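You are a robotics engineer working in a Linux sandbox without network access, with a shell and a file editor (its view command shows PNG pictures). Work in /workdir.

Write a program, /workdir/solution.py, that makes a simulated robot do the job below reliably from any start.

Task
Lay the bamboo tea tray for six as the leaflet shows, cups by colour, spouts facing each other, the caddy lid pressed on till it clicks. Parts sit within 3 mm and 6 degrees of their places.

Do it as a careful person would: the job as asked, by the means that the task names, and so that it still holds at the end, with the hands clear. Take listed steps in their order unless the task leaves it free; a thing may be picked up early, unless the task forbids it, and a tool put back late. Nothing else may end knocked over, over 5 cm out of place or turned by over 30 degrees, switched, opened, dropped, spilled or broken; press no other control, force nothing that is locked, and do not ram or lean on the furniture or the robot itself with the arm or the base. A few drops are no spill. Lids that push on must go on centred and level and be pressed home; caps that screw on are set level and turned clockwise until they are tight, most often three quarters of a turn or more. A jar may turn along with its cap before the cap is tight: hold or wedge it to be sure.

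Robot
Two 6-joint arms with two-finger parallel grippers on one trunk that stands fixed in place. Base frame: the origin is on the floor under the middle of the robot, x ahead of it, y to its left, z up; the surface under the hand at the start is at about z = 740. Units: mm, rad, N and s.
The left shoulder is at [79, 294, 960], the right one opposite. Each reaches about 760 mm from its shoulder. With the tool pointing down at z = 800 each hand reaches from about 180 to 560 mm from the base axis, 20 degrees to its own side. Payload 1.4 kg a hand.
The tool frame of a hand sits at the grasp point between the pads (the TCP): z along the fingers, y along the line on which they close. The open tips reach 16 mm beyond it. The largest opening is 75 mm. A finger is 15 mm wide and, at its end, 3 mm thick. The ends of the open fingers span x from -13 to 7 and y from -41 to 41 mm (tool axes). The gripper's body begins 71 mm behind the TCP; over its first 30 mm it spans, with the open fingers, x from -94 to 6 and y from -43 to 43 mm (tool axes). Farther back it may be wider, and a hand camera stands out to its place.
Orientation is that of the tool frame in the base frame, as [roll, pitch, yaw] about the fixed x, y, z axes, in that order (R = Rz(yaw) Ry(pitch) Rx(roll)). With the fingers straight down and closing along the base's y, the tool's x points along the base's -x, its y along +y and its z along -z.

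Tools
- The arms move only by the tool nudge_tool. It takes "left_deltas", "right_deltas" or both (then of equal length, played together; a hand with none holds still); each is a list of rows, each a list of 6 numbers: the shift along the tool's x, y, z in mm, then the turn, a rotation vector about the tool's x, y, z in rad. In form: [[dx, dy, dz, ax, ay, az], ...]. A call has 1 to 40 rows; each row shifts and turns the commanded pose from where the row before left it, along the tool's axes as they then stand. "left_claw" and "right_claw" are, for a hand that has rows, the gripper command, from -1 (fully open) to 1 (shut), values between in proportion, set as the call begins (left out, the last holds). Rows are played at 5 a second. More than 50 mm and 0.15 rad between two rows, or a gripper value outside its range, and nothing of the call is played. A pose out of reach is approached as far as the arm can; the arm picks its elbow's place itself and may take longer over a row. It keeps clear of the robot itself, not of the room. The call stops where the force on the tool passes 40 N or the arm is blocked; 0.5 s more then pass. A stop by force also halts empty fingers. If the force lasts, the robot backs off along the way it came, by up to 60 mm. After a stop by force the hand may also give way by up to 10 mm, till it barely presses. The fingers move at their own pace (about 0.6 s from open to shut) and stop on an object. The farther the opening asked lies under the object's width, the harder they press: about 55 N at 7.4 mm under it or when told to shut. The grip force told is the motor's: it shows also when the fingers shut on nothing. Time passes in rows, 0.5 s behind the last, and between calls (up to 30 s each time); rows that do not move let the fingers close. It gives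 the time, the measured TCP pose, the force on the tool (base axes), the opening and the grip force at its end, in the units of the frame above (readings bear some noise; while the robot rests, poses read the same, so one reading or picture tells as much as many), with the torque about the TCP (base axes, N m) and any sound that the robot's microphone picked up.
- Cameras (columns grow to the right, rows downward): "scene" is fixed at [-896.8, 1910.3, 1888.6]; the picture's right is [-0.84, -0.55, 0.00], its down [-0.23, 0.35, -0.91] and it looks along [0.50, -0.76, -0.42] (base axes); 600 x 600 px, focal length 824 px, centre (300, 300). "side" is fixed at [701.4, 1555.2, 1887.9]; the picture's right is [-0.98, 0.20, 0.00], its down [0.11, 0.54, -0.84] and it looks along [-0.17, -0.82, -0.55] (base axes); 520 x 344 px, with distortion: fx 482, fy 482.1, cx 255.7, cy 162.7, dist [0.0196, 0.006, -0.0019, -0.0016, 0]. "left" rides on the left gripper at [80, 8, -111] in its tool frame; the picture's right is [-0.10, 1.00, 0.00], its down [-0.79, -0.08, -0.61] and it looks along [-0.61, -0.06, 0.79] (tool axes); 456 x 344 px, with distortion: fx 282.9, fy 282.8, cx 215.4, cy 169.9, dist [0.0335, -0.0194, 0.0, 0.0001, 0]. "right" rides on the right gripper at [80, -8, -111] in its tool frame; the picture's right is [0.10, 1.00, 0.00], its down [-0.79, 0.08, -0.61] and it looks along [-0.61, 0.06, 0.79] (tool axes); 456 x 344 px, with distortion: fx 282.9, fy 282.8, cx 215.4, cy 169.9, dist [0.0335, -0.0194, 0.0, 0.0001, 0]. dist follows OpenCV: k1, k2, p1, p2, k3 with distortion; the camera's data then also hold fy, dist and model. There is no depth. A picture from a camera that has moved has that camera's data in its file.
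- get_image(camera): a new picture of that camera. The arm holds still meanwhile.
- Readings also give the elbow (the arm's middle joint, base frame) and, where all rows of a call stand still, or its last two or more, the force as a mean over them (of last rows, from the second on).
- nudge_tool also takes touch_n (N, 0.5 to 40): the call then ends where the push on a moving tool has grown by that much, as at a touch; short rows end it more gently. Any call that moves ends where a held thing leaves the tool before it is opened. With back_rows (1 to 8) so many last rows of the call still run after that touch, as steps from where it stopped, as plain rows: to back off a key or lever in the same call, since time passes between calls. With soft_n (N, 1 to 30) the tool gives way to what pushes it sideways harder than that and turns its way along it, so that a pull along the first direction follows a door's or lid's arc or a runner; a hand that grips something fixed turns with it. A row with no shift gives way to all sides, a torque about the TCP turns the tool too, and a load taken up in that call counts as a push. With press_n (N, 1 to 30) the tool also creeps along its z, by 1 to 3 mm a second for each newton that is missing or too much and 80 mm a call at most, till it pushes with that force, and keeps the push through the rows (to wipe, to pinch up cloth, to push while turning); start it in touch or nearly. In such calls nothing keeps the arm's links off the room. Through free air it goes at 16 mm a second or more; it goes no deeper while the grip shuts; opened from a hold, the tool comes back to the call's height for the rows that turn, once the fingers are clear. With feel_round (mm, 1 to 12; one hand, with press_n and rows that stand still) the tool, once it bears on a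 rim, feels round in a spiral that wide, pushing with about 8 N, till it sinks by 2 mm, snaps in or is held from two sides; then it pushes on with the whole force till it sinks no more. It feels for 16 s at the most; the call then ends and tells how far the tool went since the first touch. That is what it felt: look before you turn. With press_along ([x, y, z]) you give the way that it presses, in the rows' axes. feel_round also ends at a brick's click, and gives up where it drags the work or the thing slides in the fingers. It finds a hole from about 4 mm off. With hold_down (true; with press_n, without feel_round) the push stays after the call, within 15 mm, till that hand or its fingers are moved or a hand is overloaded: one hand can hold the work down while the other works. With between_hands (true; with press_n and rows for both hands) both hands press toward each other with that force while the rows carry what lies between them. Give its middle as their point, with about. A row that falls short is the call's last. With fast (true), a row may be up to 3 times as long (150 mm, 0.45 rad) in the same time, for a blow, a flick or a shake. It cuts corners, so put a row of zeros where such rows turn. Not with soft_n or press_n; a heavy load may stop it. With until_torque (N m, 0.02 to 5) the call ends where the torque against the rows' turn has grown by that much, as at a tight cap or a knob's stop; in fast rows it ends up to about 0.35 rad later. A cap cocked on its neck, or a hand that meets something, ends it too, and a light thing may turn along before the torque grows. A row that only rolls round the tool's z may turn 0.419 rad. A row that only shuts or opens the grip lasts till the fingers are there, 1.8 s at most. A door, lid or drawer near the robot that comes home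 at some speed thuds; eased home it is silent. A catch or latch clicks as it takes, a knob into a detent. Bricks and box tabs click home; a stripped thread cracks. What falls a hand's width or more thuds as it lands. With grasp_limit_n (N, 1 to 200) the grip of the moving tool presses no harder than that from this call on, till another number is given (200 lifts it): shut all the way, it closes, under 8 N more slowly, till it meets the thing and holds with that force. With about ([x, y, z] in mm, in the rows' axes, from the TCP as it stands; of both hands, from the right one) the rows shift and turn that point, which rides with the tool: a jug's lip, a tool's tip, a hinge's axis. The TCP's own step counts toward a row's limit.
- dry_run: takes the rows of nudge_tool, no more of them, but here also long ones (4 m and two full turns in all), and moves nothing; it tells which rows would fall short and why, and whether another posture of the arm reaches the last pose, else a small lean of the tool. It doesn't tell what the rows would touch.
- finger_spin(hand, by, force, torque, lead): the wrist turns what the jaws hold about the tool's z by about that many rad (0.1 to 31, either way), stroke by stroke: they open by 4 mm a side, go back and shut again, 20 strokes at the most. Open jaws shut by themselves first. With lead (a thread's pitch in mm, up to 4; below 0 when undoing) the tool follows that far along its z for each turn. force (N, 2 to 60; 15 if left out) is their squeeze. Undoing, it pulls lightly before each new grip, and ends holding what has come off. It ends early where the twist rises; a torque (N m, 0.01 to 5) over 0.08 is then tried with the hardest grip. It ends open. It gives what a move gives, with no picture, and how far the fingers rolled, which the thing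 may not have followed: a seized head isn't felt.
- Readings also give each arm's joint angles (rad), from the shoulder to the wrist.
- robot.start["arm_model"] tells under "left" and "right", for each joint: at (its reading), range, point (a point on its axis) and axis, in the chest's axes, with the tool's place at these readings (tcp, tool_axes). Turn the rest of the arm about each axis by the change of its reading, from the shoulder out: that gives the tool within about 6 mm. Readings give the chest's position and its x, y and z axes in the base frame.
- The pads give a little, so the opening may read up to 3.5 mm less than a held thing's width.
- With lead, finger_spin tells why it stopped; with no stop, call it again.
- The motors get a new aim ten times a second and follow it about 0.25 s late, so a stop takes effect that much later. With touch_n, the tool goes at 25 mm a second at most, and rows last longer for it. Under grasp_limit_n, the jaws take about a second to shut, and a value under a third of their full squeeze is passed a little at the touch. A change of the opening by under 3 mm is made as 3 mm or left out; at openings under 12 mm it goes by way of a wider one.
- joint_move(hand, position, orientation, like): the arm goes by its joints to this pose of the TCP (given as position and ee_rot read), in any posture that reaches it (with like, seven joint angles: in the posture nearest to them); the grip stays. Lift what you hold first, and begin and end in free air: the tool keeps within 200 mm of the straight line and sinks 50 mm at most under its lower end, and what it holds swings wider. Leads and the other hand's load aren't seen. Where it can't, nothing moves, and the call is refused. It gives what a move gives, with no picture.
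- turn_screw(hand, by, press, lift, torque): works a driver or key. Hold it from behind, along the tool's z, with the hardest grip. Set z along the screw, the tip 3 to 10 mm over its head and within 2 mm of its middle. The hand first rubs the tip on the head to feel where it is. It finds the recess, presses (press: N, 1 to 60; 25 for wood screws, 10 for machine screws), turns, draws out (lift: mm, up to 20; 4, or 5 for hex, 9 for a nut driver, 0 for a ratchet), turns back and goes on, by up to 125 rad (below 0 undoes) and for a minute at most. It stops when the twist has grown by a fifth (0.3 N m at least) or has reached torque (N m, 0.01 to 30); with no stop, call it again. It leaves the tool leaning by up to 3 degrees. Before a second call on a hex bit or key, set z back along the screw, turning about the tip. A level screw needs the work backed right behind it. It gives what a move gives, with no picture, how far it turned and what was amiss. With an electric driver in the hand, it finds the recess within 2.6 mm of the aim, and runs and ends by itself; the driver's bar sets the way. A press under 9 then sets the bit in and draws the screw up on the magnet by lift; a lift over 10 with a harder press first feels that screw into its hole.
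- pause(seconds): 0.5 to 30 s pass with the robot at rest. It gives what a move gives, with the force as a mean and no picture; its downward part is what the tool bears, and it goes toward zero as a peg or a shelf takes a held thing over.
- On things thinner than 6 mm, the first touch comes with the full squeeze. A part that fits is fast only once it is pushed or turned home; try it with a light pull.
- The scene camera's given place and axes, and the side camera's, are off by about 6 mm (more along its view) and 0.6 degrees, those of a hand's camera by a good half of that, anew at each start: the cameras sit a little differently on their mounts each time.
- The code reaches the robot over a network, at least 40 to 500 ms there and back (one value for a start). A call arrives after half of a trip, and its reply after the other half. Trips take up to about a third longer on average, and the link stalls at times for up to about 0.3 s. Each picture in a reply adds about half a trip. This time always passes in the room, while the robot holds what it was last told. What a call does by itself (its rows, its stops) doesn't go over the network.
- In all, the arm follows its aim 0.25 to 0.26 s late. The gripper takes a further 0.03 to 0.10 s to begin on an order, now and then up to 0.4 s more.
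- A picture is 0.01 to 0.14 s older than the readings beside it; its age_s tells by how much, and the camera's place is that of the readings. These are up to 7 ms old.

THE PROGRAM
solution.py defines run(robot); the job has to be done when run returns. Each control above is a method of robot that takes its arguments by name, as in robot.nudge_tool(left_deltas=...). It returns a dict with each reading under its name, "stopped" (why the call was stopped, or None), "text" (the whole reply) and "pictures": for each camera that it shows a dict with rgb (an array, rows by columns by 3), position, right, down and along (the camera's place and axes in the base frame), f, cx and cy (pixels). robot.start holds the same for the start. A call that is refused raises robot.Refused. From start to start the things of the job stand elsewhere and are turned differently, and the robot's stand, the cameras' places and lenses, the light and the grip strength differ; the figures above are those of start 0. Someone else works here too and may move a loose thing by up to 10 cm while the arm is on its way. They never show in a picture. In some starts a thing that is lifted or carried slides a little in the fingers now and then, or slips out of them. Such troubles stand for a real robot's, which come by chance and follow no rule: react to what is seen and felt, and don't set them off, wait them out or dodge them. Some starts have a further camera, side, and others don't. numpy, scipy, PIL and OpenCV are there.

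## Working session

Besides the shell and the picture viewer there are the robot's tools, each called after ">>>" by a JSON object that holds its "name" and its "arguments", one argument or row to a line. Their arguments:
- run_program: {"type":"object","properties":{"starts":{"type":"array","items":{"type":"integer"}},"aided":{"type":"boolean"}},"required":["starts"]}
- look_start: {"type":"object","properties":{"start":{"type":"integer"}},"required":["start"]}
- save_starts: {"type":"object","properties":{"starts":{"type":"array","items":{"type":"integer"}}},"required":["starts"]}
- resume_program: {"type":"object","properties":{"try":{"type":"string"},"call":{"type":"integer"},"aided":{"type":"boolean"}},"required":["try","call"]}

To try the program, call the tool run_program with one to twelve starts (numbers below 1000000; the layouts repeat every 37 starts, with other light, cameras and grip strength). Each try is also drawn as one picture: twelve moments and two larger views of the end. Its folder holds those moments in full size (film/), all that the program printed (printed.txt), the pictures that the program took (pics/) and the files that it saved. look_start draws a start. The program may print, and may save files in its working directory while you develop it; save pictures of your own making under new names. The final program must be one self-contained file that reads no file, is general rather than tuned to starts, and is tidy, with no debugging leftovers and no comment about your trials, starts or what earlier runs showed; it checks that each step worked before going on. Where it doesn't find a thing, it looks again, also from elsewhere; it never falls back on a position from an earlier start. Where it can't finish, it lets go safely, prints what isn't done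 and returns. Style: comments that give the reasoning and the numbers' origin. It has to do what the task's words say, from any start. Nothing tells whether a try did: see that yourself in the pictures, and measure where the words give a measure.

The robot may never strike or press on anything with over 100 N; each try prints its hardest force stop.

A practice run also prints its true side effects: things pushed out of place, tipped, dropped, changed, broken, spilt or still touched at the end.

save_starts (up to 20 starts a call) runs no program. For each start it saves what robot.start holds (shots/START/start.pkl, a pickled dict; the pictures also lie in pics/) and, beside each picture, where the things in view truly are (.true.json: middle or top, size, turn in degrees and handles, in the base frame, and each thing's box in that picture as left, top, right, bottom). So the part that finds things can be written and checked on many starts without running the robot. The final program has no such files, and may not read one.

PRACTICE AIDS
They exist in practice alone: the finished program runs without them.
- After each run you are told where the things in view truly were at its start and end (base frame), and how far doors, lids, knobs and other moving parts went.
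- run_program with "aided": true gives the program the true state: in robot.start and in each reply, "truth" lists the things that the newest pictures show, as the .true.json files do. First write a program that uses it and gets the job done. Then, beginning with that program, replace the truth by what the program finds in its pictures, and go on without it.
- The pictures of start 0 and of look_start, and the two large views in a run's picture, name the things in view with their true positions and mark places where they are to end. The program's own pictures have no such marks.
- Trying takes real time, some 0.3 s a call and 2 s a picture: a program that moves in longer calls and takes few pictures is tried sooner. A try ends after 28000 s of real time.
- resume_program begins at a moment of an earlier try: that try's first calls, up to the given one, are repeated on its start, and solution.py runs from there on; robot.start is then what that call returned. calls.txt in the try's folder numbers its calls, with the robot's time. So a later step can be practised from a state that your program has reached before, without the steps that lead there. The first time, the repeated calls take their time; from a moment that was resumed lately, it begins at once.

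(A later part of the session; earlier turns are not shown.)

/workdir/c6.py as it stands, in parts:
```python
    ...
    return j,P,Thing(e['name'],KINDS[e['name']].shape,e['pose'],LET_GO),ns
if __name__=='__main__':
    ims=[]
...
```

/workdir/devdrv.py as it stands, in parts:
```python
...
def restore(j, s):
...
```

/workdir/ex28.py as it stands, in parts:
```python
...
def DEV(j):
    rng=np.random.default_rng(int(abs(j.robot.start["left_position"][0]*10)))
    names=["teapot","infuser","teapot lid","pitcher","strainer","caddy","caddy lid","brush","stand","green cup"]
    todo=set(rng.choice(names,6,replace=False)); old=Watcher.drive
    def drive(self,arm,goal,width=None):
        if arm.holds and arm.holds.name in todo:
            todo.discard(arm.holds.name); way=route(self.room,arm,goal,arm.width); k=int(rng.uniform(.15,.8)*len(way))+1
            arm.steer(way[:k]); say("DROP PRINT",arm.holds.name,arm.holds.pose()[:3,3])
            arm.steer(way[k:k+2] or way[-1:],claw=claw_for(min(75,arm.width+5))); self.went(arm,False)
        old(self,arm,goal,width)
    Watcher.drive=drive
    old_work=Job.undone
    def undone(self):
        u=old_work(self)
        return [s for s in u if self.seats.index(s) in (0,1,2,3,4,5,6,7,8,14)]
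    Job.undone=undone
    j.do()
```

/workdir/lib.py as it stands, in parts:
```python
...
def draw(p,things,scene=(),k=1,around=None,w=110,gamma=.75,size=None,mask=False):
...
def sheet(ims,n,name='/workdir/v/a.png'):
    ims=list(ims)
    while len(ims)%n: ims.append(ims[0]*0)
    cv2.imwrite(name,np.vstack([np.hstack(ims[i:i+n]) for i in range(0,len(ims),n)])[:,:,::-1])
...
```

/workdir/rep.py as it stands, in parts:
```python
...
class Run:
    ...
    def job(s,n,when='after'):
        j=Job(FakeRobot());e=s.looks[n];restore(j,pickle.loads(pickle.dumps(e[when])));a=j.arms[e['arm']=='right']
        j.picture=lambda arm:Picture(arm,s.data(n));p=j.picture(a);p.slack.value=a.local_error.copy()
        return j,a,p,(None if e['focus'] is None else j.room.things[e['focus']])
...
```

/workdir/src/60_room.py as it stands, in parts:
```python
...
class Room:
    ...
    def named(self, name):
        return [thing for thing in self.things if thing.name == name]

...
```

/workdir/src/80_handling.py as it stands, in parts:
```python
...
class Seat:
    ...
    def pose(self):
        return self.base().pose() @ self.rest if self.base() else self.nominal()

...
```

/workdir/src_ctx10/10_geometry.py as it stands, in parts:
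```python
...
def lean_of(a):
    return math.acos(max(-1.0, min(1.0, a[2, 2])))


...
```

View /workdir/v/a.png

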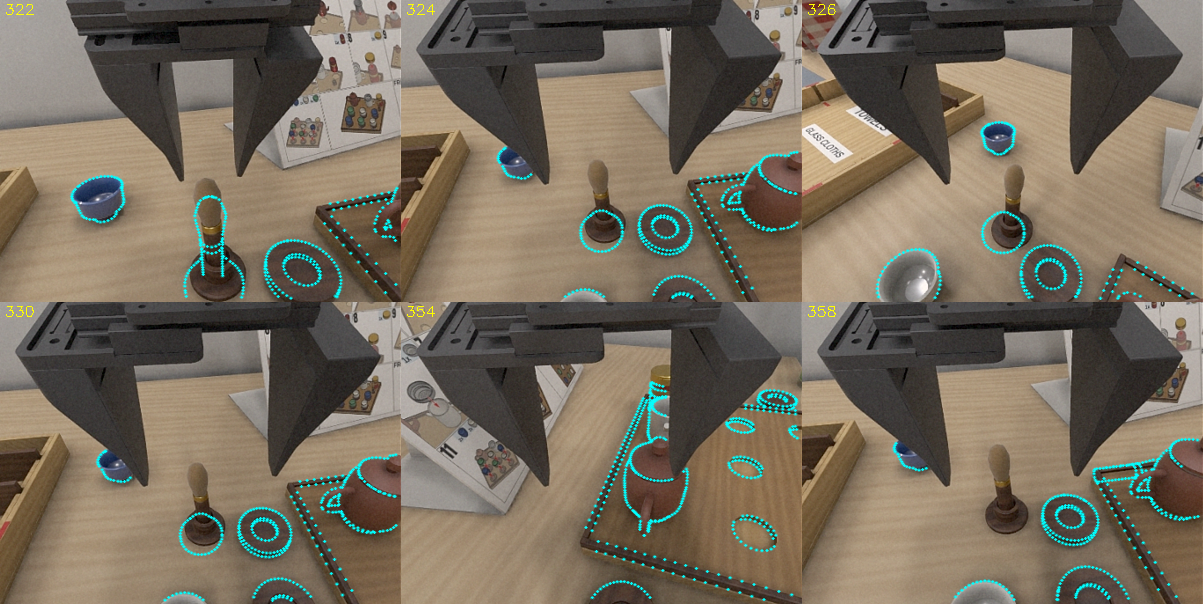

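```bash
cd /workdir && cat > g10.py <<'E'
from rep import *
import sys
CASES=[('028_start16',519,'brush'),('028_start17',427,'brush'),('028_start17',464,'brush'),('028_start13',66,'teapot'),('028_start17',194,'pitcher'),('028_start14',426,'green cup'),('028_start12',412,'pitcher'),('028_start16',160,'pitcher'),('028_start17',231,'caddy'),('028_start15',225,'strainer'),('028_start13',225,'caddy lid'),('028_start13',341,'stand'),('028_start14',237,'strainer'),('028_start12',79,'stand'),('028_start17',450,'stand')]
def case(run,n,name):
    r=Run(run);j,a,p,f=r.job(n);e=[e for e in r.L if e['kind'] in('fill','look','examine') and e['before']['n']>=n and not(e['kind']=='look' and e['after']['n']==n)][0]
    restore(j,pickle.loads(pickle.dumps(e['before'])));part=max(j.room.named(name),key=lambda t:lean_of(t.pose()))
    return j,part,p
if __name__=='__main__':
    ims=[]
    for c in CASES:
        j,part,p=case(*c);im=draw(p,[part],j.room.things,around=part,w=170,size=240);cv2.putText(im,c[0][-2:]+' '+c[2],(4,14),0,.5,(255,255,0),1);ims.append(im)
    sheet(ims,5)
E
rm -f v/a.png; python3 g10.py
```

```text
(no output)
```

View /workdir/v/a.png

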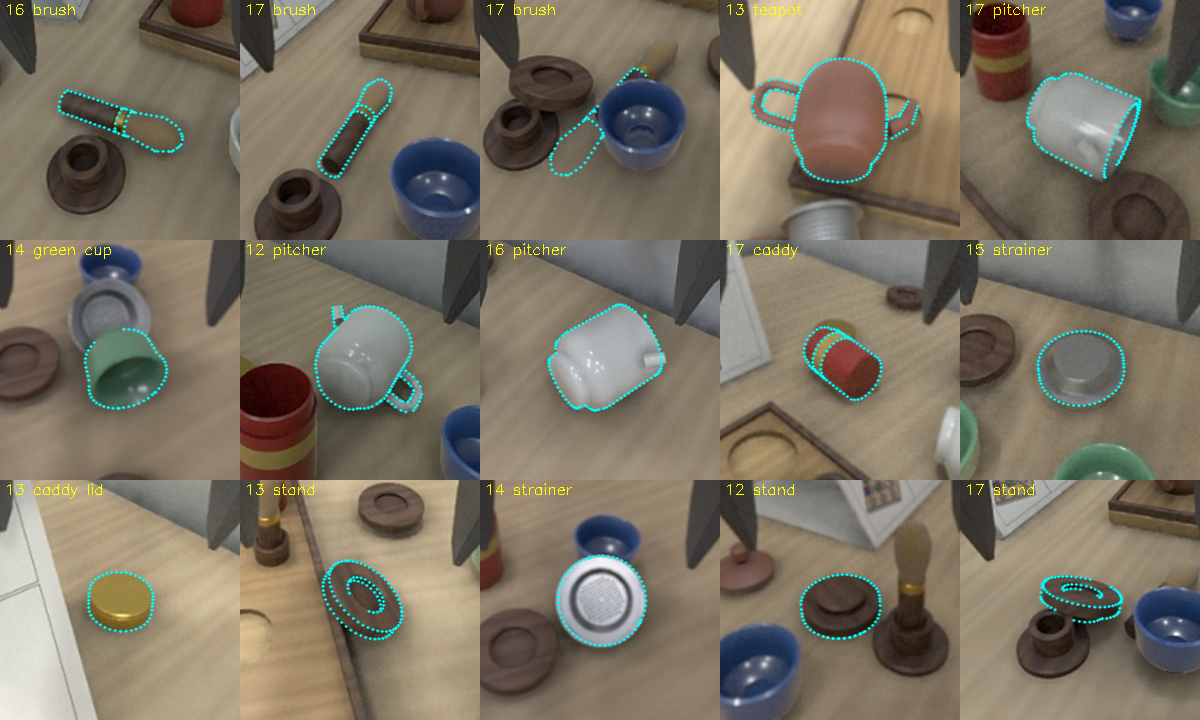

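```bash
cd /workdir && wc -l src/*.py && cat build.sh && cat devdrv.py && ls
```

```text
   118 src/10_geometry.py
   270 src/20_arm.py
   230 src/30_shapes.py
    66 src/35_parts.py
   246 src/40_seeing.py
   114 src/50_calibrating.py
   286 src/55_finding.py
   143 src/60_room.py
   225 src/65_planning.py
   280 src/70_watching.py
   265 src/80_handling.py
   190 src/90_job.py
  2433 total
#!/bin/bash
# build.sh [extra.py]: development build; build.sh final: the plain program
cd /workdir
if [ "$1" = final ]; then cat src/*.py > solution.py; else cat src/*.py devdrv.py $1 > solution.py; fi
python3 -m py_compile solution.py && wc -l solution.py


# ---- development driver (not part of the final program) ----
import pickle, traceback, time as _time
np.set_printoptions(precision=1, suppress=True, linewidth=200)
_LOG = []; _T = {"t": 0.0, "n": 0, "cap": 2100}; _OUT = []; _PR = []
class _Cap(BaseException): pass
def say(*a):
    _OUT.append("%6.1f #%d " % (_T["t"], _T["n"]) + " ".join(str(x) for x in a))
def _flush():
    open("dev.txt", "w").write("\n".join(_OUT) + "\n"); pickle.dump(_LOG, open("log.pkl", "wb"))
_print = print
def print(*a):
    say("PRINT", *a); _PR.append(" ".join(a))
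class _Rob:
    def __init__(s, r): s._r = r; s.start = r.start; s.Refused = r.Refused
    def __getattr__(s, k):
        def f(**kw):
            if _T["t"] > _T["cap"]: raise _Cap()
            r = getattr(s._r, k)(**kw); _T["n"] += 1; _T["t"] = r.get("time_s", _T["t"])
            extra = [l for l in r["text"].split("\n") if ":" not in l or l.startswith(("sound", "heard"))]
            if r["stopped"] or (extra and k != "get_image"): say("  REPLY", r["stopped"], extra)
            return r
        return f
def snap(j):
    T = j.room.things if j.room else []
    ix = lambda t: T.index(t) if t in T else None
    return dict(n=_T["n"], t=_T["t"],
        arms=[dict(q=a.q, goal=a.goal, command=a.command, trail=a.trail, width=a.width, local=a.local_error.copy(), mount=a.mount_error.value.copy(), joint=a.joint_error.value.copy(), colour=a.table_colour, holds=ix(a.holds)) for a in j.arms],
        things=[(t.name, t.rest, t.error.value.copy(), t.error.spread, t.hand and t.hand.name, bool(t.tray), t.false_alarms, t.doubted) for t in T],
        room={k: v for k, v in vars(j.room).items() if k not in ("tray", "things", "mishaps")} if j.room else None,
        clicked=j.clicked, seats=[ix(s.part) for s in j.seats])
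def restore(j, s):
    arms = {a.name: a for a in j.arms}; T = []
    for name, rest, val, spread, hand, tray, fa, *d in s["things"]:
        t = Thing(name, Tray() if name == "tray" else HOLDER if name == "holder" else KINDS[name].shape, rest, spread, arms.get(hand), T[0] if tray else None)
        t.error.value = val.copy(); t.false_alarms = fa; t.doubted = bool(d and d[0]); T.append(t)
    j.room = Room(T[0]); j.room.things = T; vars(j.room).update(s["room"]); j.seats = leaflet_seats(T[0])
    for a, d in zip(j.arms, s["arms"]):
        a.q, a.width, a.local_error, a.table_colour = d["q"], d["width"], np.r_[d["local"], 0, 0, 0][:9], d["colour"]
        a.goal, a.command, a.trail = d["goal"], d["command"], d.get("trail", d["goal"])
        a.mount_error.value, a.joint_error.value = d["mount"], d["joint"]; a.holds = None if d["holds"] is None else T[d["holds"]]
    for seat, i in zip(j.seats, s["seats"]): seat.part = None if i is None else T[i]
    j.clicked = s.get("clicked", False)
def _wrap(cls, name, before=None, after=None):
    old = getattr(cls, name)
    def f(self, *a, **k):
        c = before(self, *a, **k) if before else None
        r = old(self, *a, **k)
        if after: after(self, r, c, *a, **k)
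        return r
    setattr(cls, name, f)
def _lb(j, arm, focus=None, **k):
    e = dict(kind="look", arm=arm.name, focus=j.room.things.index(focus) if focus else None, before=snap(j)); _LOG.append(e)
    return e, arm.tool(), focus and focus.pose(), arm.holds and inverse(arm.tool()) @ arm.holds.pose()
def _la(j, pic, c, arm, focus=None, **k):
    e, tool, f0, h0 = c; e["after"] = snap(j); S = j.room.things; pic.number = _T["n"]
    txt = "  look tool%s" % (arm.tool() - tool)[:3, 3]
    if focus: txt += " focus%s sup %d/%d" % ((focus.pose() - f0)[:3, 3], *support([pic], focus, S))
    if arm.holds:
        h = inverse(arm.tool()) @ arm.holds.pose()
        txt += " held%s%s sup %d/%d" % ((h - h0)[:3, 3], np.degrees(turn_of(h[:3, :3] @ h0[:3, :3].T)), *support([pic], arm.holds, S))
        if _T.get("seat"):
            o = arm.holds.pose(); g = _T["seat"].pose(); d = (o - g)[:3, 3] @ rot([0, 0, arm.q[0]])
            txt += " | over seat(rad,tan,z)%s lean %.1f" % (d - _T["seat"].depth * UP, np.degrees(lean_of(o)))
    say(txt, "tray %d/%d" % support([pic], S[0], S), [t.name for t in S if t.doubted] or "")
_wrap(Watcher, "look", _lb, _la)
def _pa(j, m, c, p, seat=None):
    _T["seat"] = seat if m.spot is None else None
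    say("PLAN", p.name, p.pose()[:3, 3], "held" if p.hand else "", m.arm and m.arm.name, "cost %.1f" % m.cost, "" if m.grasp is None else "tilt %.2f" % tilt_of(m.grasp), "" if m.spot is None else "via %s lean %.2f" % (m.spot[:3, 3], m.lean), "RIGHTING" if m.heading is None else "")
_wrap(Job, "plan", None, _pa)
def _fb(j, seat):
    _LOG.append(dict(kind="fill", seat=j.seats.index(seat), before=snap(j))); _flush()
_wrap(Job, "serve", _fb)
_wrap(Arm, "grip", None, lambda a, r, c, w, **k: say("  grip", round(w), "->", a.width, "force", a.force))
def _ca(a, r, c, goals, **k):
    e = (apply(a.tool(), a.foot()) - apply(a.aim(), a.foot())) @ rot([0, 0, a.q[0]])
    say("  move", len(goals), "sh %.2f" % a.q[1], _T.get("kind", ""), "err", e, "turn %.0f" % (1000 * np.linalg.norm(turn_of(a.tool()[:3, :3] @ a.aim()[:3, :3].T))))
_wrap(Arm, "follow", None, _ca)
def _sa(j, r, c, part, move, seat):
    o = inverse(seat.pose()) @ part.pose()
    say("SITS", part.name, not part.doubted, o[:3, 3], "nominal %.1f" % flat_distance(part.pose(), seat.nominal()), "lean %.1f" % np.degrees(lean_of(o)), "yaw %.1f" % np.degrees(yaw_of(o)) if part.shape.tubes else "", "hops", _T.get("hops"), "dips", _T.get("dips"))
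_wrap(Handler, "insert", lambda j, *a: _T.update(dips=0, hops=0), _sa)
_wrap(Handler, "line_up", lambda j, arm, seat, h, aim: (_T.update(dips=_T.get("dips", 0) + 1), say("  line up", aim, "q", 100 * arm.q)))
_wrap(Arm, "hop", lambda a, *r: _T.update(hops=_T.get("hops", 0) + 1, kind="hop"))
_wrap(Arm, "step", lambda a, *r: _T.update(kind="step"))
_wrap(Arm, "steer", lambda a, *r, **k: _T.update(kind="steer"))
_wrap(Handler, "lower", None, lambda j, r, c, *a: say("  lower %.1f" % r))
_wrap(Arm, "push", None, lambda a, r, c, p, f: say("  push", f, a.force))
_wrap(Handler, "press", None, lambda j, r, c, *a: say("PRESS", r))
_wrap(Watcher, "survey", None, lambda j, r, c: say("SURVEY", r, j.room and (j.missing(), j.room.tray.pose()[:2, 3], round(np.degrees(yaw_of(j.room.tray.pose()))))))
def _eb(j, p, *a):
    _LOG.append(dict(kind="examine", name=p.name, pose=p.pose(), before=snap(j))); return p.pose()
_wrap(Watcher, "examine", _eb, lambda j, r, c, p, *a: say("EXAMINED", p.name, r, c[:3, 3], "->", p.pose()[:3, 3], "lean %.0f" % np.degrees(lean_of(p.pose()))))
_wrap(Watcher, "relocate_tray", lambda j: j.room.tray.pose(), lambda j, r, c: say("TRAY", (j.room.tray.pose() - c)[:3, 3], "%.1f" % np.degrees(yaw_of(inverse(c) @ j.room.tray.pose()))))
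_wrap(Watcher, "search", lambda j, *w: say("SEARCH", *w), lambda j, r, c, *w: say("SEARCHED", r, j.missing()))
def run(robot):
    j = Job(_Rob(robot))
    try:
        DEV(j)
    except (Exception, _Cap):
        say(traceback.format_exc()); _print(traceback.format_exc()[-400:])
    _LOG.append(dict(kind="end", before=snap(j)))
    _flush(); _print("t=%.0f" % _T["t"], "troubles", len(_PR) - 1, _PR[-1:] )
def DEV(j): j.do()
__pycache__
a18.py
base.py
build.sh
bundle.py
c0.pkl
c1.py
c2.py
c3.py
c4.py
c5.py
c6.py
cal.pkl
d1.pkl
d2.pkl
d3.pkl
d4.pkl
d5.pkl
d6.pkl
d7.pkl
devdrv.py
dv.py
e1.py
e2.py
e3.py
e4.py
e5.py
e6.py
e7.py
e8.py
e9.py
ev.py
ex16.py
ex18.py
ex27.py
ex28.py
f1.py
f10.py
f2.py
f3.py
f4.py
f5.py
f6.py
f7.py
f8.py
f9.py
found.pkl
found0.pkl
found1.pkl
g1.py
g10.py
g2.py
g3.py
g4.py
g5.py
g6.py
g7.py
g8.py
g9.py
h2.py
h2_0.pkl
h2_1.pkl
h3.py
hs.py
kin.py
lf.py
lib.py
mksnap.py
mont.py
o0.txt
o1.txt
old_35.py
ortho.py
p1.py
p2.py
p3.py
p4.py
p5.py
p6.py
pics
rep.py
runs
seg.sh
shapes.pkl
shapes0.py
shots
sm.sh
sm2.sh
smoke.py
snap.py
solution.py
src
src_ctx10
src_ctx3
src_ctx4
src_ctx5
src_ctx6
src_ctx8
src_ctx9
start0
t1.py
t2.py
t3.py
t4.py
t5.py
tr.py
u1.py
u10.py
u11.py
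u12.py
u13.py
u14.py
u2.py
u3.py
u4.py
u5.py
u6.py
u7.py
u8.py
u9.py
v
w1.py
w10.py
w11.py
w12.py
w13.py
w14.py
w15.py
w16.py
w17.py
w2.py
w3.py
w4.py
w5.py
w6.py
w7.py
w8.py
w9.py
x0.pkl
x1.py
x2.py
x3.py
x4.py
x5.py
x6.py
x7.py
x8.py
x9.py
y1.py
y2.py
y3.py
y4.py
z1.py
z2.py
z3.py
z4.py
z5.py
z6.py
z7.py
```

```bash
cd /workdir && cat src/00*.py src/10_geometry.py src/20_arm.py 2>/dev/null
```

```text
import contextlib
import functools
import itertools
import math
from collections import namedtuple

import cv2
import numpy as np

# ---------------------------------------------------------------------------
# Geometry. Poses are 4x4 matrices in the base frame; units are mm and rad.
# ---------------------------------------------------------------------------

TABLE = 740.0
UP = np.array([0.0, 0.0, 1.0])


def rot(vector):
    return cv2.Rodrigues(np.asarray(vector, float))[0]


def turn_of(matrix):
    """Rotation vector of a rotation matrix (exact for small turns too)."""
    sine = 0.5 * np.array([matrix[2, 1] - matrix[1, 2], matrix[0, 2] - matrix[2, 0],
                           matrix[1, 0] - matrix[0, 1]])
    size = np.linalg.norm(sine)
    angle = math.atan2(size, 0.5 * (np.trace(matrix) - 1))
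    if angle > 3.0:
        return cv2.Rodrigues(np.ascontiguousarray(matrix))[0].ravel()
    return sine * (angle / size if size > 1e-12 else 1.0)


def rpy(roll, pitch, yaw):
    return rot([0, 0, yaw]) @ rot([0, pitch, 0]) @ rot([roll, 0, 0])


def pose(place=(0, 0, 0), axes=None):
    result = np.eye(4)
    result[:3, 3] = place
    if axes is not None:
        result[:3, :3] = axes
    return result


def upright(place, yaw=0.0):
    return pose(place, rot([0, 0, yaw]))


def inverse(a):
    return pose(-a[:3, 3] @ a[:3, :3], a[:3, :3].T)


def apply(a, points):
    return np.asarray(points, float) @ a[:3, :3].T + a[:3, 3]


def shifted(a, shift):
    return pose(a[:3, 3] + shift, a[:3, :3])


def about(point, turn):
    """A turn about a point."""
    return pose(point, rot(turn)) @ pose(-np.asarray(point))


def blend(a, b, share):
    turn = turn_of(a[:3, :3].T @ b[:3, :3])
    return pose(a[:3, 3] + share * (b[:3, 3] - a[:3, 3]), a[:3, :3] @ rot(share * turn))


def yaw_of(a):
    return math.atan2(a[1, 0], a[0, 0])


def lean_of(a):
    return math.acos(max(-1.0, min(1.0, a[2, 2])))


def wrap(angle):
    return (angle + math.pi) % (2 * math.pi) - math.pi


def flat_distance(a, b):
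    return math.hypot(a[0, 3] - b[0, 3], a[1, 3] - b[1, 3])


def tool_pose(place, heading, tilt):
    """Fingers down, the camera looking along `heading`, tips tilted forward by `tilt`."""
    return pose(place, rpy(0, -tilt, heading) @ np.diag([-1.0, 1.0, -1.0]))


def heading_of(tool):
    return math.atan2(-tool[0, 1], tool[1, 1])


def tilt_of(tool):
    heading = heading_of(tool)
    return math.atan2(tool[0, 2] * math.cos(heading) + tool[1, 2] * math.sin(heading), -tool[2, 2])


def circle(count):
    angles = np.arange(count) * 2 * math.pi / count
    return np.stack([np.cos(angles), np.sin(angles), 0 * angles], 1)


class Unknown:
    """A vector that is estimated from pictures, with its prior mean and spread."""

    def __init__(self, spread):
        self.spread = np.array(spread, float)
        self.value = np.zeros(len(spread))
        self.mean = np.zeros(len(spread))


class Trouble(Exception):
    """A step did not go as planned; the caller looks again and retries."""


# ---------------------------------------------------------------------------
# The arms. Joint vectors are (azimuth, shoulder, elbow, pitch, side, roll).
# ---------------------------------------------------------------------------

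# Link lengths, from robot.start["arm_model"].
SHOULDER_OUT, UPPER_ARM, FOREARM, WRIST_LINK, FOREARM_KINK = 20.0, 264.0, 252.2, 74.0, 0.24
WRIST_IN_TOOL = np.array([-44.0, 0.0, -166.3])
# The joints' ranges, less a margin for their zero errors and for friction.
JOINT_LOW = np.array([-2.0, -1.0, 0.58, -1.40, -1.30, -1.90])
JOINT_HIGH = np.array([2.0, 1.9, 2.90, 1.44, 1.30, 1.90])
# The azimuth has this much play to either side of its reading (seen in pictures).
BACKLASH = 0.0028
# How far a joint's command leads before friction lets it move, measured with
# slow steps to and fro. The shoulder's share grows with the load on it.
FRICTION = np.array([0.0040 + BACKLASH, 0.0155, 0.0080, 0.0065, 0.0065, 0.0065])
TURNING = 0.001  # a joint's lead changes sides while its goal turns back by twice this
# After this long a way in one direction a joint trails its command evenly; it then ends within 0.6 mm.
RUN_UP = np.array([0.009, 0.015, 0.009, 0.008, 0, 0])
# N mm for a radian between command and joint, from the force read while pressing on something firm.
STIFFNESS = np.array([80, 80, 80, 10, 10, 10]) * 1000.0
# What the readings leave out, as means and spreads over calibrations of both arms:
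# six zero errors, the sag of shoulder, elbow and wrist, the base's shift and lean.
ERROR_MEAN = np.array([0, 0.008, -0.003, 0.016, 0.004, 0, 0.004, 0.035, 0.011, -0.008, -2.2, 0, -2.6, 0, -0.0145])
ERROR_SPREAD = [0.003, 0.007, 0.003, 0.035, 0.025, 0.045, 0.004, 0.018, 0.003, 0.003, 1, 1.5, 1.5, 0.003, 0.006]
PLATFORM = np.array([172.0, 470.0, 840.0])  # front, half width and top of the plate that bears the arms
OPENING = 75.0
ORIGIN = np.zeros(3)


class Arm:
    """One arm: its kinematics, their calibration, and moves that allow for friction."""

    def __init__(self, robot, name):
        self.robot, self.name = robot, name
        self.sign = 1 if name == "left" else -1
        self.base = np.array([60.0, 300.0 * self.sign, 960.0])
        # The camera's place in the tool frame, as the robot reports it.
        self.told_mount = pose([80.4, 7.9 * self.sign, -110.75 - 0.85 * self.sign],
                               rpy(-0.6587, 0, math.pi / 2 + 0.0976 * self.sign))
        self.mount_error = Unknown([3.0, 2.5, 3.5, 0.004, 0.004, 0.004])
        self.joint_error = Unknown(ERROR_SPREAD)
        self.local_error = np.zeros(9)  # what the latest picture added to these: six joint errors and a shift
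        self.park = tool_pose([270, 370 * self.sign, 960], 0, 0.1)  # out of the other arm's way, clear of the wall
        self.holds = None
        self.table_colour = None  # as this hand's camera renders it
        self.clicked = False  # a catch was heard during one of its moves
        self.take_reading(robot.start, None)
        self.start_afresh()

    def forward(self, q):
        azimuth, shoulder, elbow, pitch, side, roll = q
        upper = math.pi / 2 - shoulder
        fore = upper - elbow + FOREARM_KINK
        tilt = math.pi - shoulder - elbow - pitch
        out = (SHOULDER_OUT + UPPER_ARM * math.cos(upper) + FOREARM * math.cos(fore)
               + WRIST_LINK * math.sin(tilt))
        up = UPPER_ARM * math.sin(upper) + FOREARM * math.sin(fore) - WRIST_LINK * math.cos(tilt)
        axes = (rot([0, 0, azimuth]) @ rot([0, -tilt, 0]) @ rot([side, 0, 0])
                @ rot([0, 0, -roll])) * [-1, 1, -1]
        wrist = self.base + [out * math.cos(azimuth), out * math.sin(azimuth), up]
        return pose(wrist - axes @ WRIST_IN_TOOL, axes)

    def joints(self, tool):
        """Inverse kinematics; beyond the reach the elbow comes out straight."""
        x, y, z = tool[:3, 3] + tool[:3, :3] @ WRIST_IN_TOOL - self.base
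        azimuth = math.atan2(y, x)
        cos, sin = math.cos(azimuth), math.sin(azimuth)
        (bx, by, bz), (fx, fy, fz) = tool[:3, 0], tool[:3, 2]
        side = math.asin(max(-1.0, min(1.0, fy * cos - fx * sin)))
        tilt = math.atan2(fx * cos + fy * sin, -fz)
        out = math.hypot(x, y) - WRIST_LINK * math.sin(tilt) - SHOULDER_OUT
        up = z + WRIST_LINK * math.cos(tilt)
        bend = math.acos(max(-1.0, min(1.0, (out * out + up * up - UPPER_ARM ** 2 - FOREARM ** 2)
                                       / (2 * UPPER_ARM * FOREARM))))
        shoulder = math.pi / 2 - math.atan2(up, out) - math.atan2(
            FOREARM * math.sin(bend), UPPER_ARM + FOREARM * math.cos(bend))
        elbow = bend + FOREARM_KINK
        ahead = -(bx * cos + by * sin) * math.cos(tilt) - bz * math.sin(tilt)
        roll = math.atan2((by * cos - bx * sin) / max(math.cos(side), 1e-6), ahead)
        return np.array([azimuth, shoulder, elbow, math.pi - tilt - shoulder - elbow, side, roll])

    def reaches(self, tool, margin=0.0):
        q = self.joints(inverse(self.footing()) @ tool)
        return bool(np.all(q > JOINT_LOW + margin) and np.all(q < JOINT_HIGH - margin))

    def error_at(self, q):
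        """True joint angles minus read ones: zero errors, and sag in step with the weight's lever."""
        error = ERROR_MEAN + self.joint_error.value
        fore = math.sin(q[1] + q[2] - FOREARM_KINK)
        hand = math.sin(q[1] + q[2] + q[3])
        loads = [math.sin(q[1]) + 0.6 * fore + 0.2 * hand - 1.0, fore + 0.3 * hand - 1.0,
                 hand - 0.3, math.sin(q[4])]
        return error[:6] + np.concatenate([[-0.3 * error[4]], error[6:10] * loads, [0]])

    def footing(self):
        """The error of the arm's base. The wrist's zero errors hardly move the tips of
        a hand in its usual posture: each comes with a shift that makes up for it."""
        error = ERROR_MEAN + self.joint_error.value
        lean = rot([error[13], error[14], 0])
        shift = error[10:13] + [229 * error[3], -43 * error[4] - 25 * error[5], 0]
        return pose(self.base + shift - lean @ self.base, lean)

    def mount(self):
        error = self.mount_error.value
        return pose(self.told_mount[:3, 3] + error[:3], rot(error[3:]) @ self.told_mount[:3, :3])

    def tool_at(self, q, local_error=None):
        error = self.local_error if local_error is None else local_error
        return shifted(self.footing() @ self.forward(q + self.error_at(q) + error[:6]), error[6:])

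    def tool(self):
        """Where the tool truly is, as far as is known."""
        return self.tool_at(self.q)

    def reading_for(self, tool):
        true = self.joints(inverse(self.footing()) @ shifted(tool, -self.local_error[6:])) - self.local_error[:6]
        return true - self.error_at(true - self.error_at(true))

    def take_reading(self, reply, came_from):
        """Note a reply; within its play the azimuth stays toward where it `came_from`."""
        self.q = self.joints(pose(reply[self.name + "_position"], rpy(*reply[self.name + "_ee_rot"])))
        if came_from is not None:
            self.q[0] += np.clip(came_from - self.q[0], -BACKLASH, BACKLASH)
        self.width = reply[self.name + "_width"]
        self.force = np.array(reply[self.name + "_wrist_force"])

    def start_afresh(self):
        """The robot's commanded pose can't be read; at the start and after a stop it lies near the arm."""
        self.goal = self.trail = self.q  # the readings that the command is to bring about, and a little behind them
        self.command = self.forward(self.q)

    def lead(self, goal):
        """How far each joint's command has to lead this goal, toward the side to which it last turned."""
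        self.trail = np.clip(self.trail, goal - TURNING, goal + TURNING)
        load = [1, 0.6 + 0.7 * math.sin(max(goal[1], 0.0)), 1, 1, 1, 1]
        return FRICTION * load * (goal - self.trail) / TURNING

    def play(self, commands, **options):
        """Send commanded joint vectors as rows; False if the robot stopped early."""
        rows, azimuth = [], self.q[0]
        for command in commands:
            # Drawn along on a longer leash than the true one, this ends on the side the joint came from.
            azimuth = np.clip(azimuth, command[0] - 0.012, command[0] + 0.012)
            start, goal = self.command, self.forward(command)
            step = inverse(start) @ goal
            parts = 1 + int(max(np.linalg.norm(step[:3, 3]) / 49, np.linalg.norm(turn_of(step[:3, :3])) / 0.147))
            for between in [blend(start, goal, (i + 1) / parts) for i in range(parts - 1)] + [goal]:
                step, self.command = inverse(self.command) @ between, between
                rows.append([*step[:3, 3].tolist(), *turn_of(step[:3, :3]).tolist()])
        return all(self.send(rows[first:first + 40], azimuth, **options) for first in range(0, len(rows), 40))

    def send(self, rows, came_from, claw=None, **options):
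        if claw is not None:
            options[self.name + "_claw"] = claw
        try:
            reply = self.robot.nudge_tool(**{self.name + "_deltas": rows}, **options)
        except self.robot.Refused:
            self.start_afresh()
            return False
        self.take_reading(reply, came_from)
        self.clicked |= "snap" in reply["text"] or "click" in reply["text"]
        completed = not reply["stopped"] and "out of reach" not in reply["text"]
        if not completed:
            self.start_afresh()
        return completed

    def follow(self, goals, **options):
        """Move through these joint readings, one row each; False if the robot stopped early."""
        self.goal = goals[-1]
        return self.play([goal + self.lead(goal) for goal in goals], **options)

    def learn(self, point, hopped=False):
        """After a free move, put what the arm has missed its goal by down to the command.

        Up to 2.5 mm of a miss is the scatter of joints that stick and slip. A hop
        repeats a third of that the next time, and three quarters across the arm."""
        reached, meant = self.forward(self.q), self.forward(self.goal)
        miss, turn = apply(reached, point) - apply(meant, point), turn_of(meant[:3, :3].T @ reached[:3, :3])
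        if not hopped and np.linalg.norm(turn) > 0.015:  # less is within the wrist's friction
            self.command = self.command @ about(point, 0.7 * turn)
        shares = np.maximum(1 - 2.5 / max(np.linalg.norm(miss), 2.5), hopped * np.array([0.35, 0.75, 0.35]))
        axes = rot(self.q[0] * UP)
        self.command = shifted(self.command, axes @ (shares * (miss @ axes)))

    def steer(self, goals, **options):
        """Follow these goals through free air."""
        completed = self.follow(goals, **options)
        if completed:
            self.learn(self.foot())
        return completed

    def foot(self):
        """The middle of the held part's underside in the tool frame, or else the TCP."""
        return self.holds.pose(np.eye(4))[:3, 3] if self.holds else ORIGIN

    def aim(self):
        """Where the tool is meant to be."""
        return self.tool_at(self.goal)

    def line(self, start, goal, pace):
        """Joint readings for a straight move, at most `pace` mm a row."""
        turn = np.linalg.norm(turn_of(start[:3, :3].T @ goal[:3, :3]))
        length = max(np.linalg.norm(goal[:3, 3] - start[:3, 3]), 320 * turn)
        return [self.reading_for(blend(start, goal, share)) for share in paced(length, pace)]

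    def glide(self, goal, pace=40.0, **options):
        return self.steer(self.line(self.aim(), goal, pace), **options)

    def bringing(self, point, place):
        """The readings that bring a point of the tool frame to a place, with side and roll left as they are.

        Joints that rest add no scatter of their own, so this is the way to make fine moves."""
        ways = np.array([[1, 0, 0, 0, 0, 0], [0, 1, 0, -1, 0, 0], [0, 0, 1, -1, 0, 0]])
        q = self.goal
        for _ in range(4):
            here, *moved = [apply(self.tool_at(q + 1e-4 * way), point) for way in (0, *ways)]
            step = np.linalg.solve((moved - here).T / 1e-4, place - here)
            q = np.clip(q + step @ ways, JOINT_LOW - 0.1, JOINT_HIGH + 0.05)
        if np.linalg.norm(apply(self.tool_at(q), point) - place) > 1:
            raise Trouble("a place is out of the " + self.name + " arm's reach")
        return q

    def hop(self, point, place):
        """Bring a point of the tool frame down to a place from about 10 mm above it.

        Joints that would hardly turn on that way stick where they happen to be. Taken back by
        a run-up first, they come in from the same side each time and follow small corrections."""
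        goal = self.bringing(point, place)
        way = goal - self.bringing(point, place + 10 * UP)
        start = goal - np.where(way > 0.001, 1, -1) * np.maximum(np.abs(way), RUN_UP)
        distance = np.linalg.norm(apply(self.tool_at(start), point) - apply(self.aim(), point))
        goals = [self.goal + share * (start - self.goal) for share in paced(distance, 14) + [1]]
        self.trail = np.concatenate([self.trail[:4], goal[4:]])  # side and roll rest best without a lead
        completed = self.follow(goals + [start + share * (goal - start) for share in (0.25, 0.5, 0.7, 0.85, 0.95, 1)])
        if completed:
            self.learn(point, hopped=True)
        return completed

    def step(self, point, rise):
        """Move a point of the tool frame straight up or down by a few mm, where it may be in touch."""
        goal = self.bringing(point, apply(self.aim(), point) + rise * UP)
        return self.follow([self.goal + share * (goal - self.goal) for share in paced(abs(rise), 1.5 + abs(rise) / 5)])

    def push(self, point, force):
        """Press straight down with a point of the tool frame that already touches.

        Each joint's command leads by its share of the load over its stiffness. A command
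        that only went down would push sideways too, as the wrist is far the softest."""
        heights = np.array([apply(self.forward(self.goal + 1e-4 * way), point)[2] for way in (0, *np.eye(6))])
        command = self.goal - force * (heights[1:] - heights[0]) / 1e-4 / STIFFNESS
        return self.play([command, command])

    def grip(self, width, **options):
        """Set the fingers' opening with the arm's command at rest."""
        self.send([[0.0] * 6], self.q[0], claw_for(width), **options)


def paced(length, pace):
    """Shares of a way at the end of each row.

    The soft arm swings with a period of 0.5 to 0.8 s. It hardly overshoots if speed is gained and lost over that time."""
    rows = 1 + int(length / pace)
    easing = [0.2, 0.3, 0.3, 0.2] if length / rows > 5 else [1]
    return list(np.cumsum(np.convolve(np.ones(rows) / rows, easing)))


def claw_for(width):
    return float(np.clip(1 - 2 * width / OPENING, -1, 1))
```

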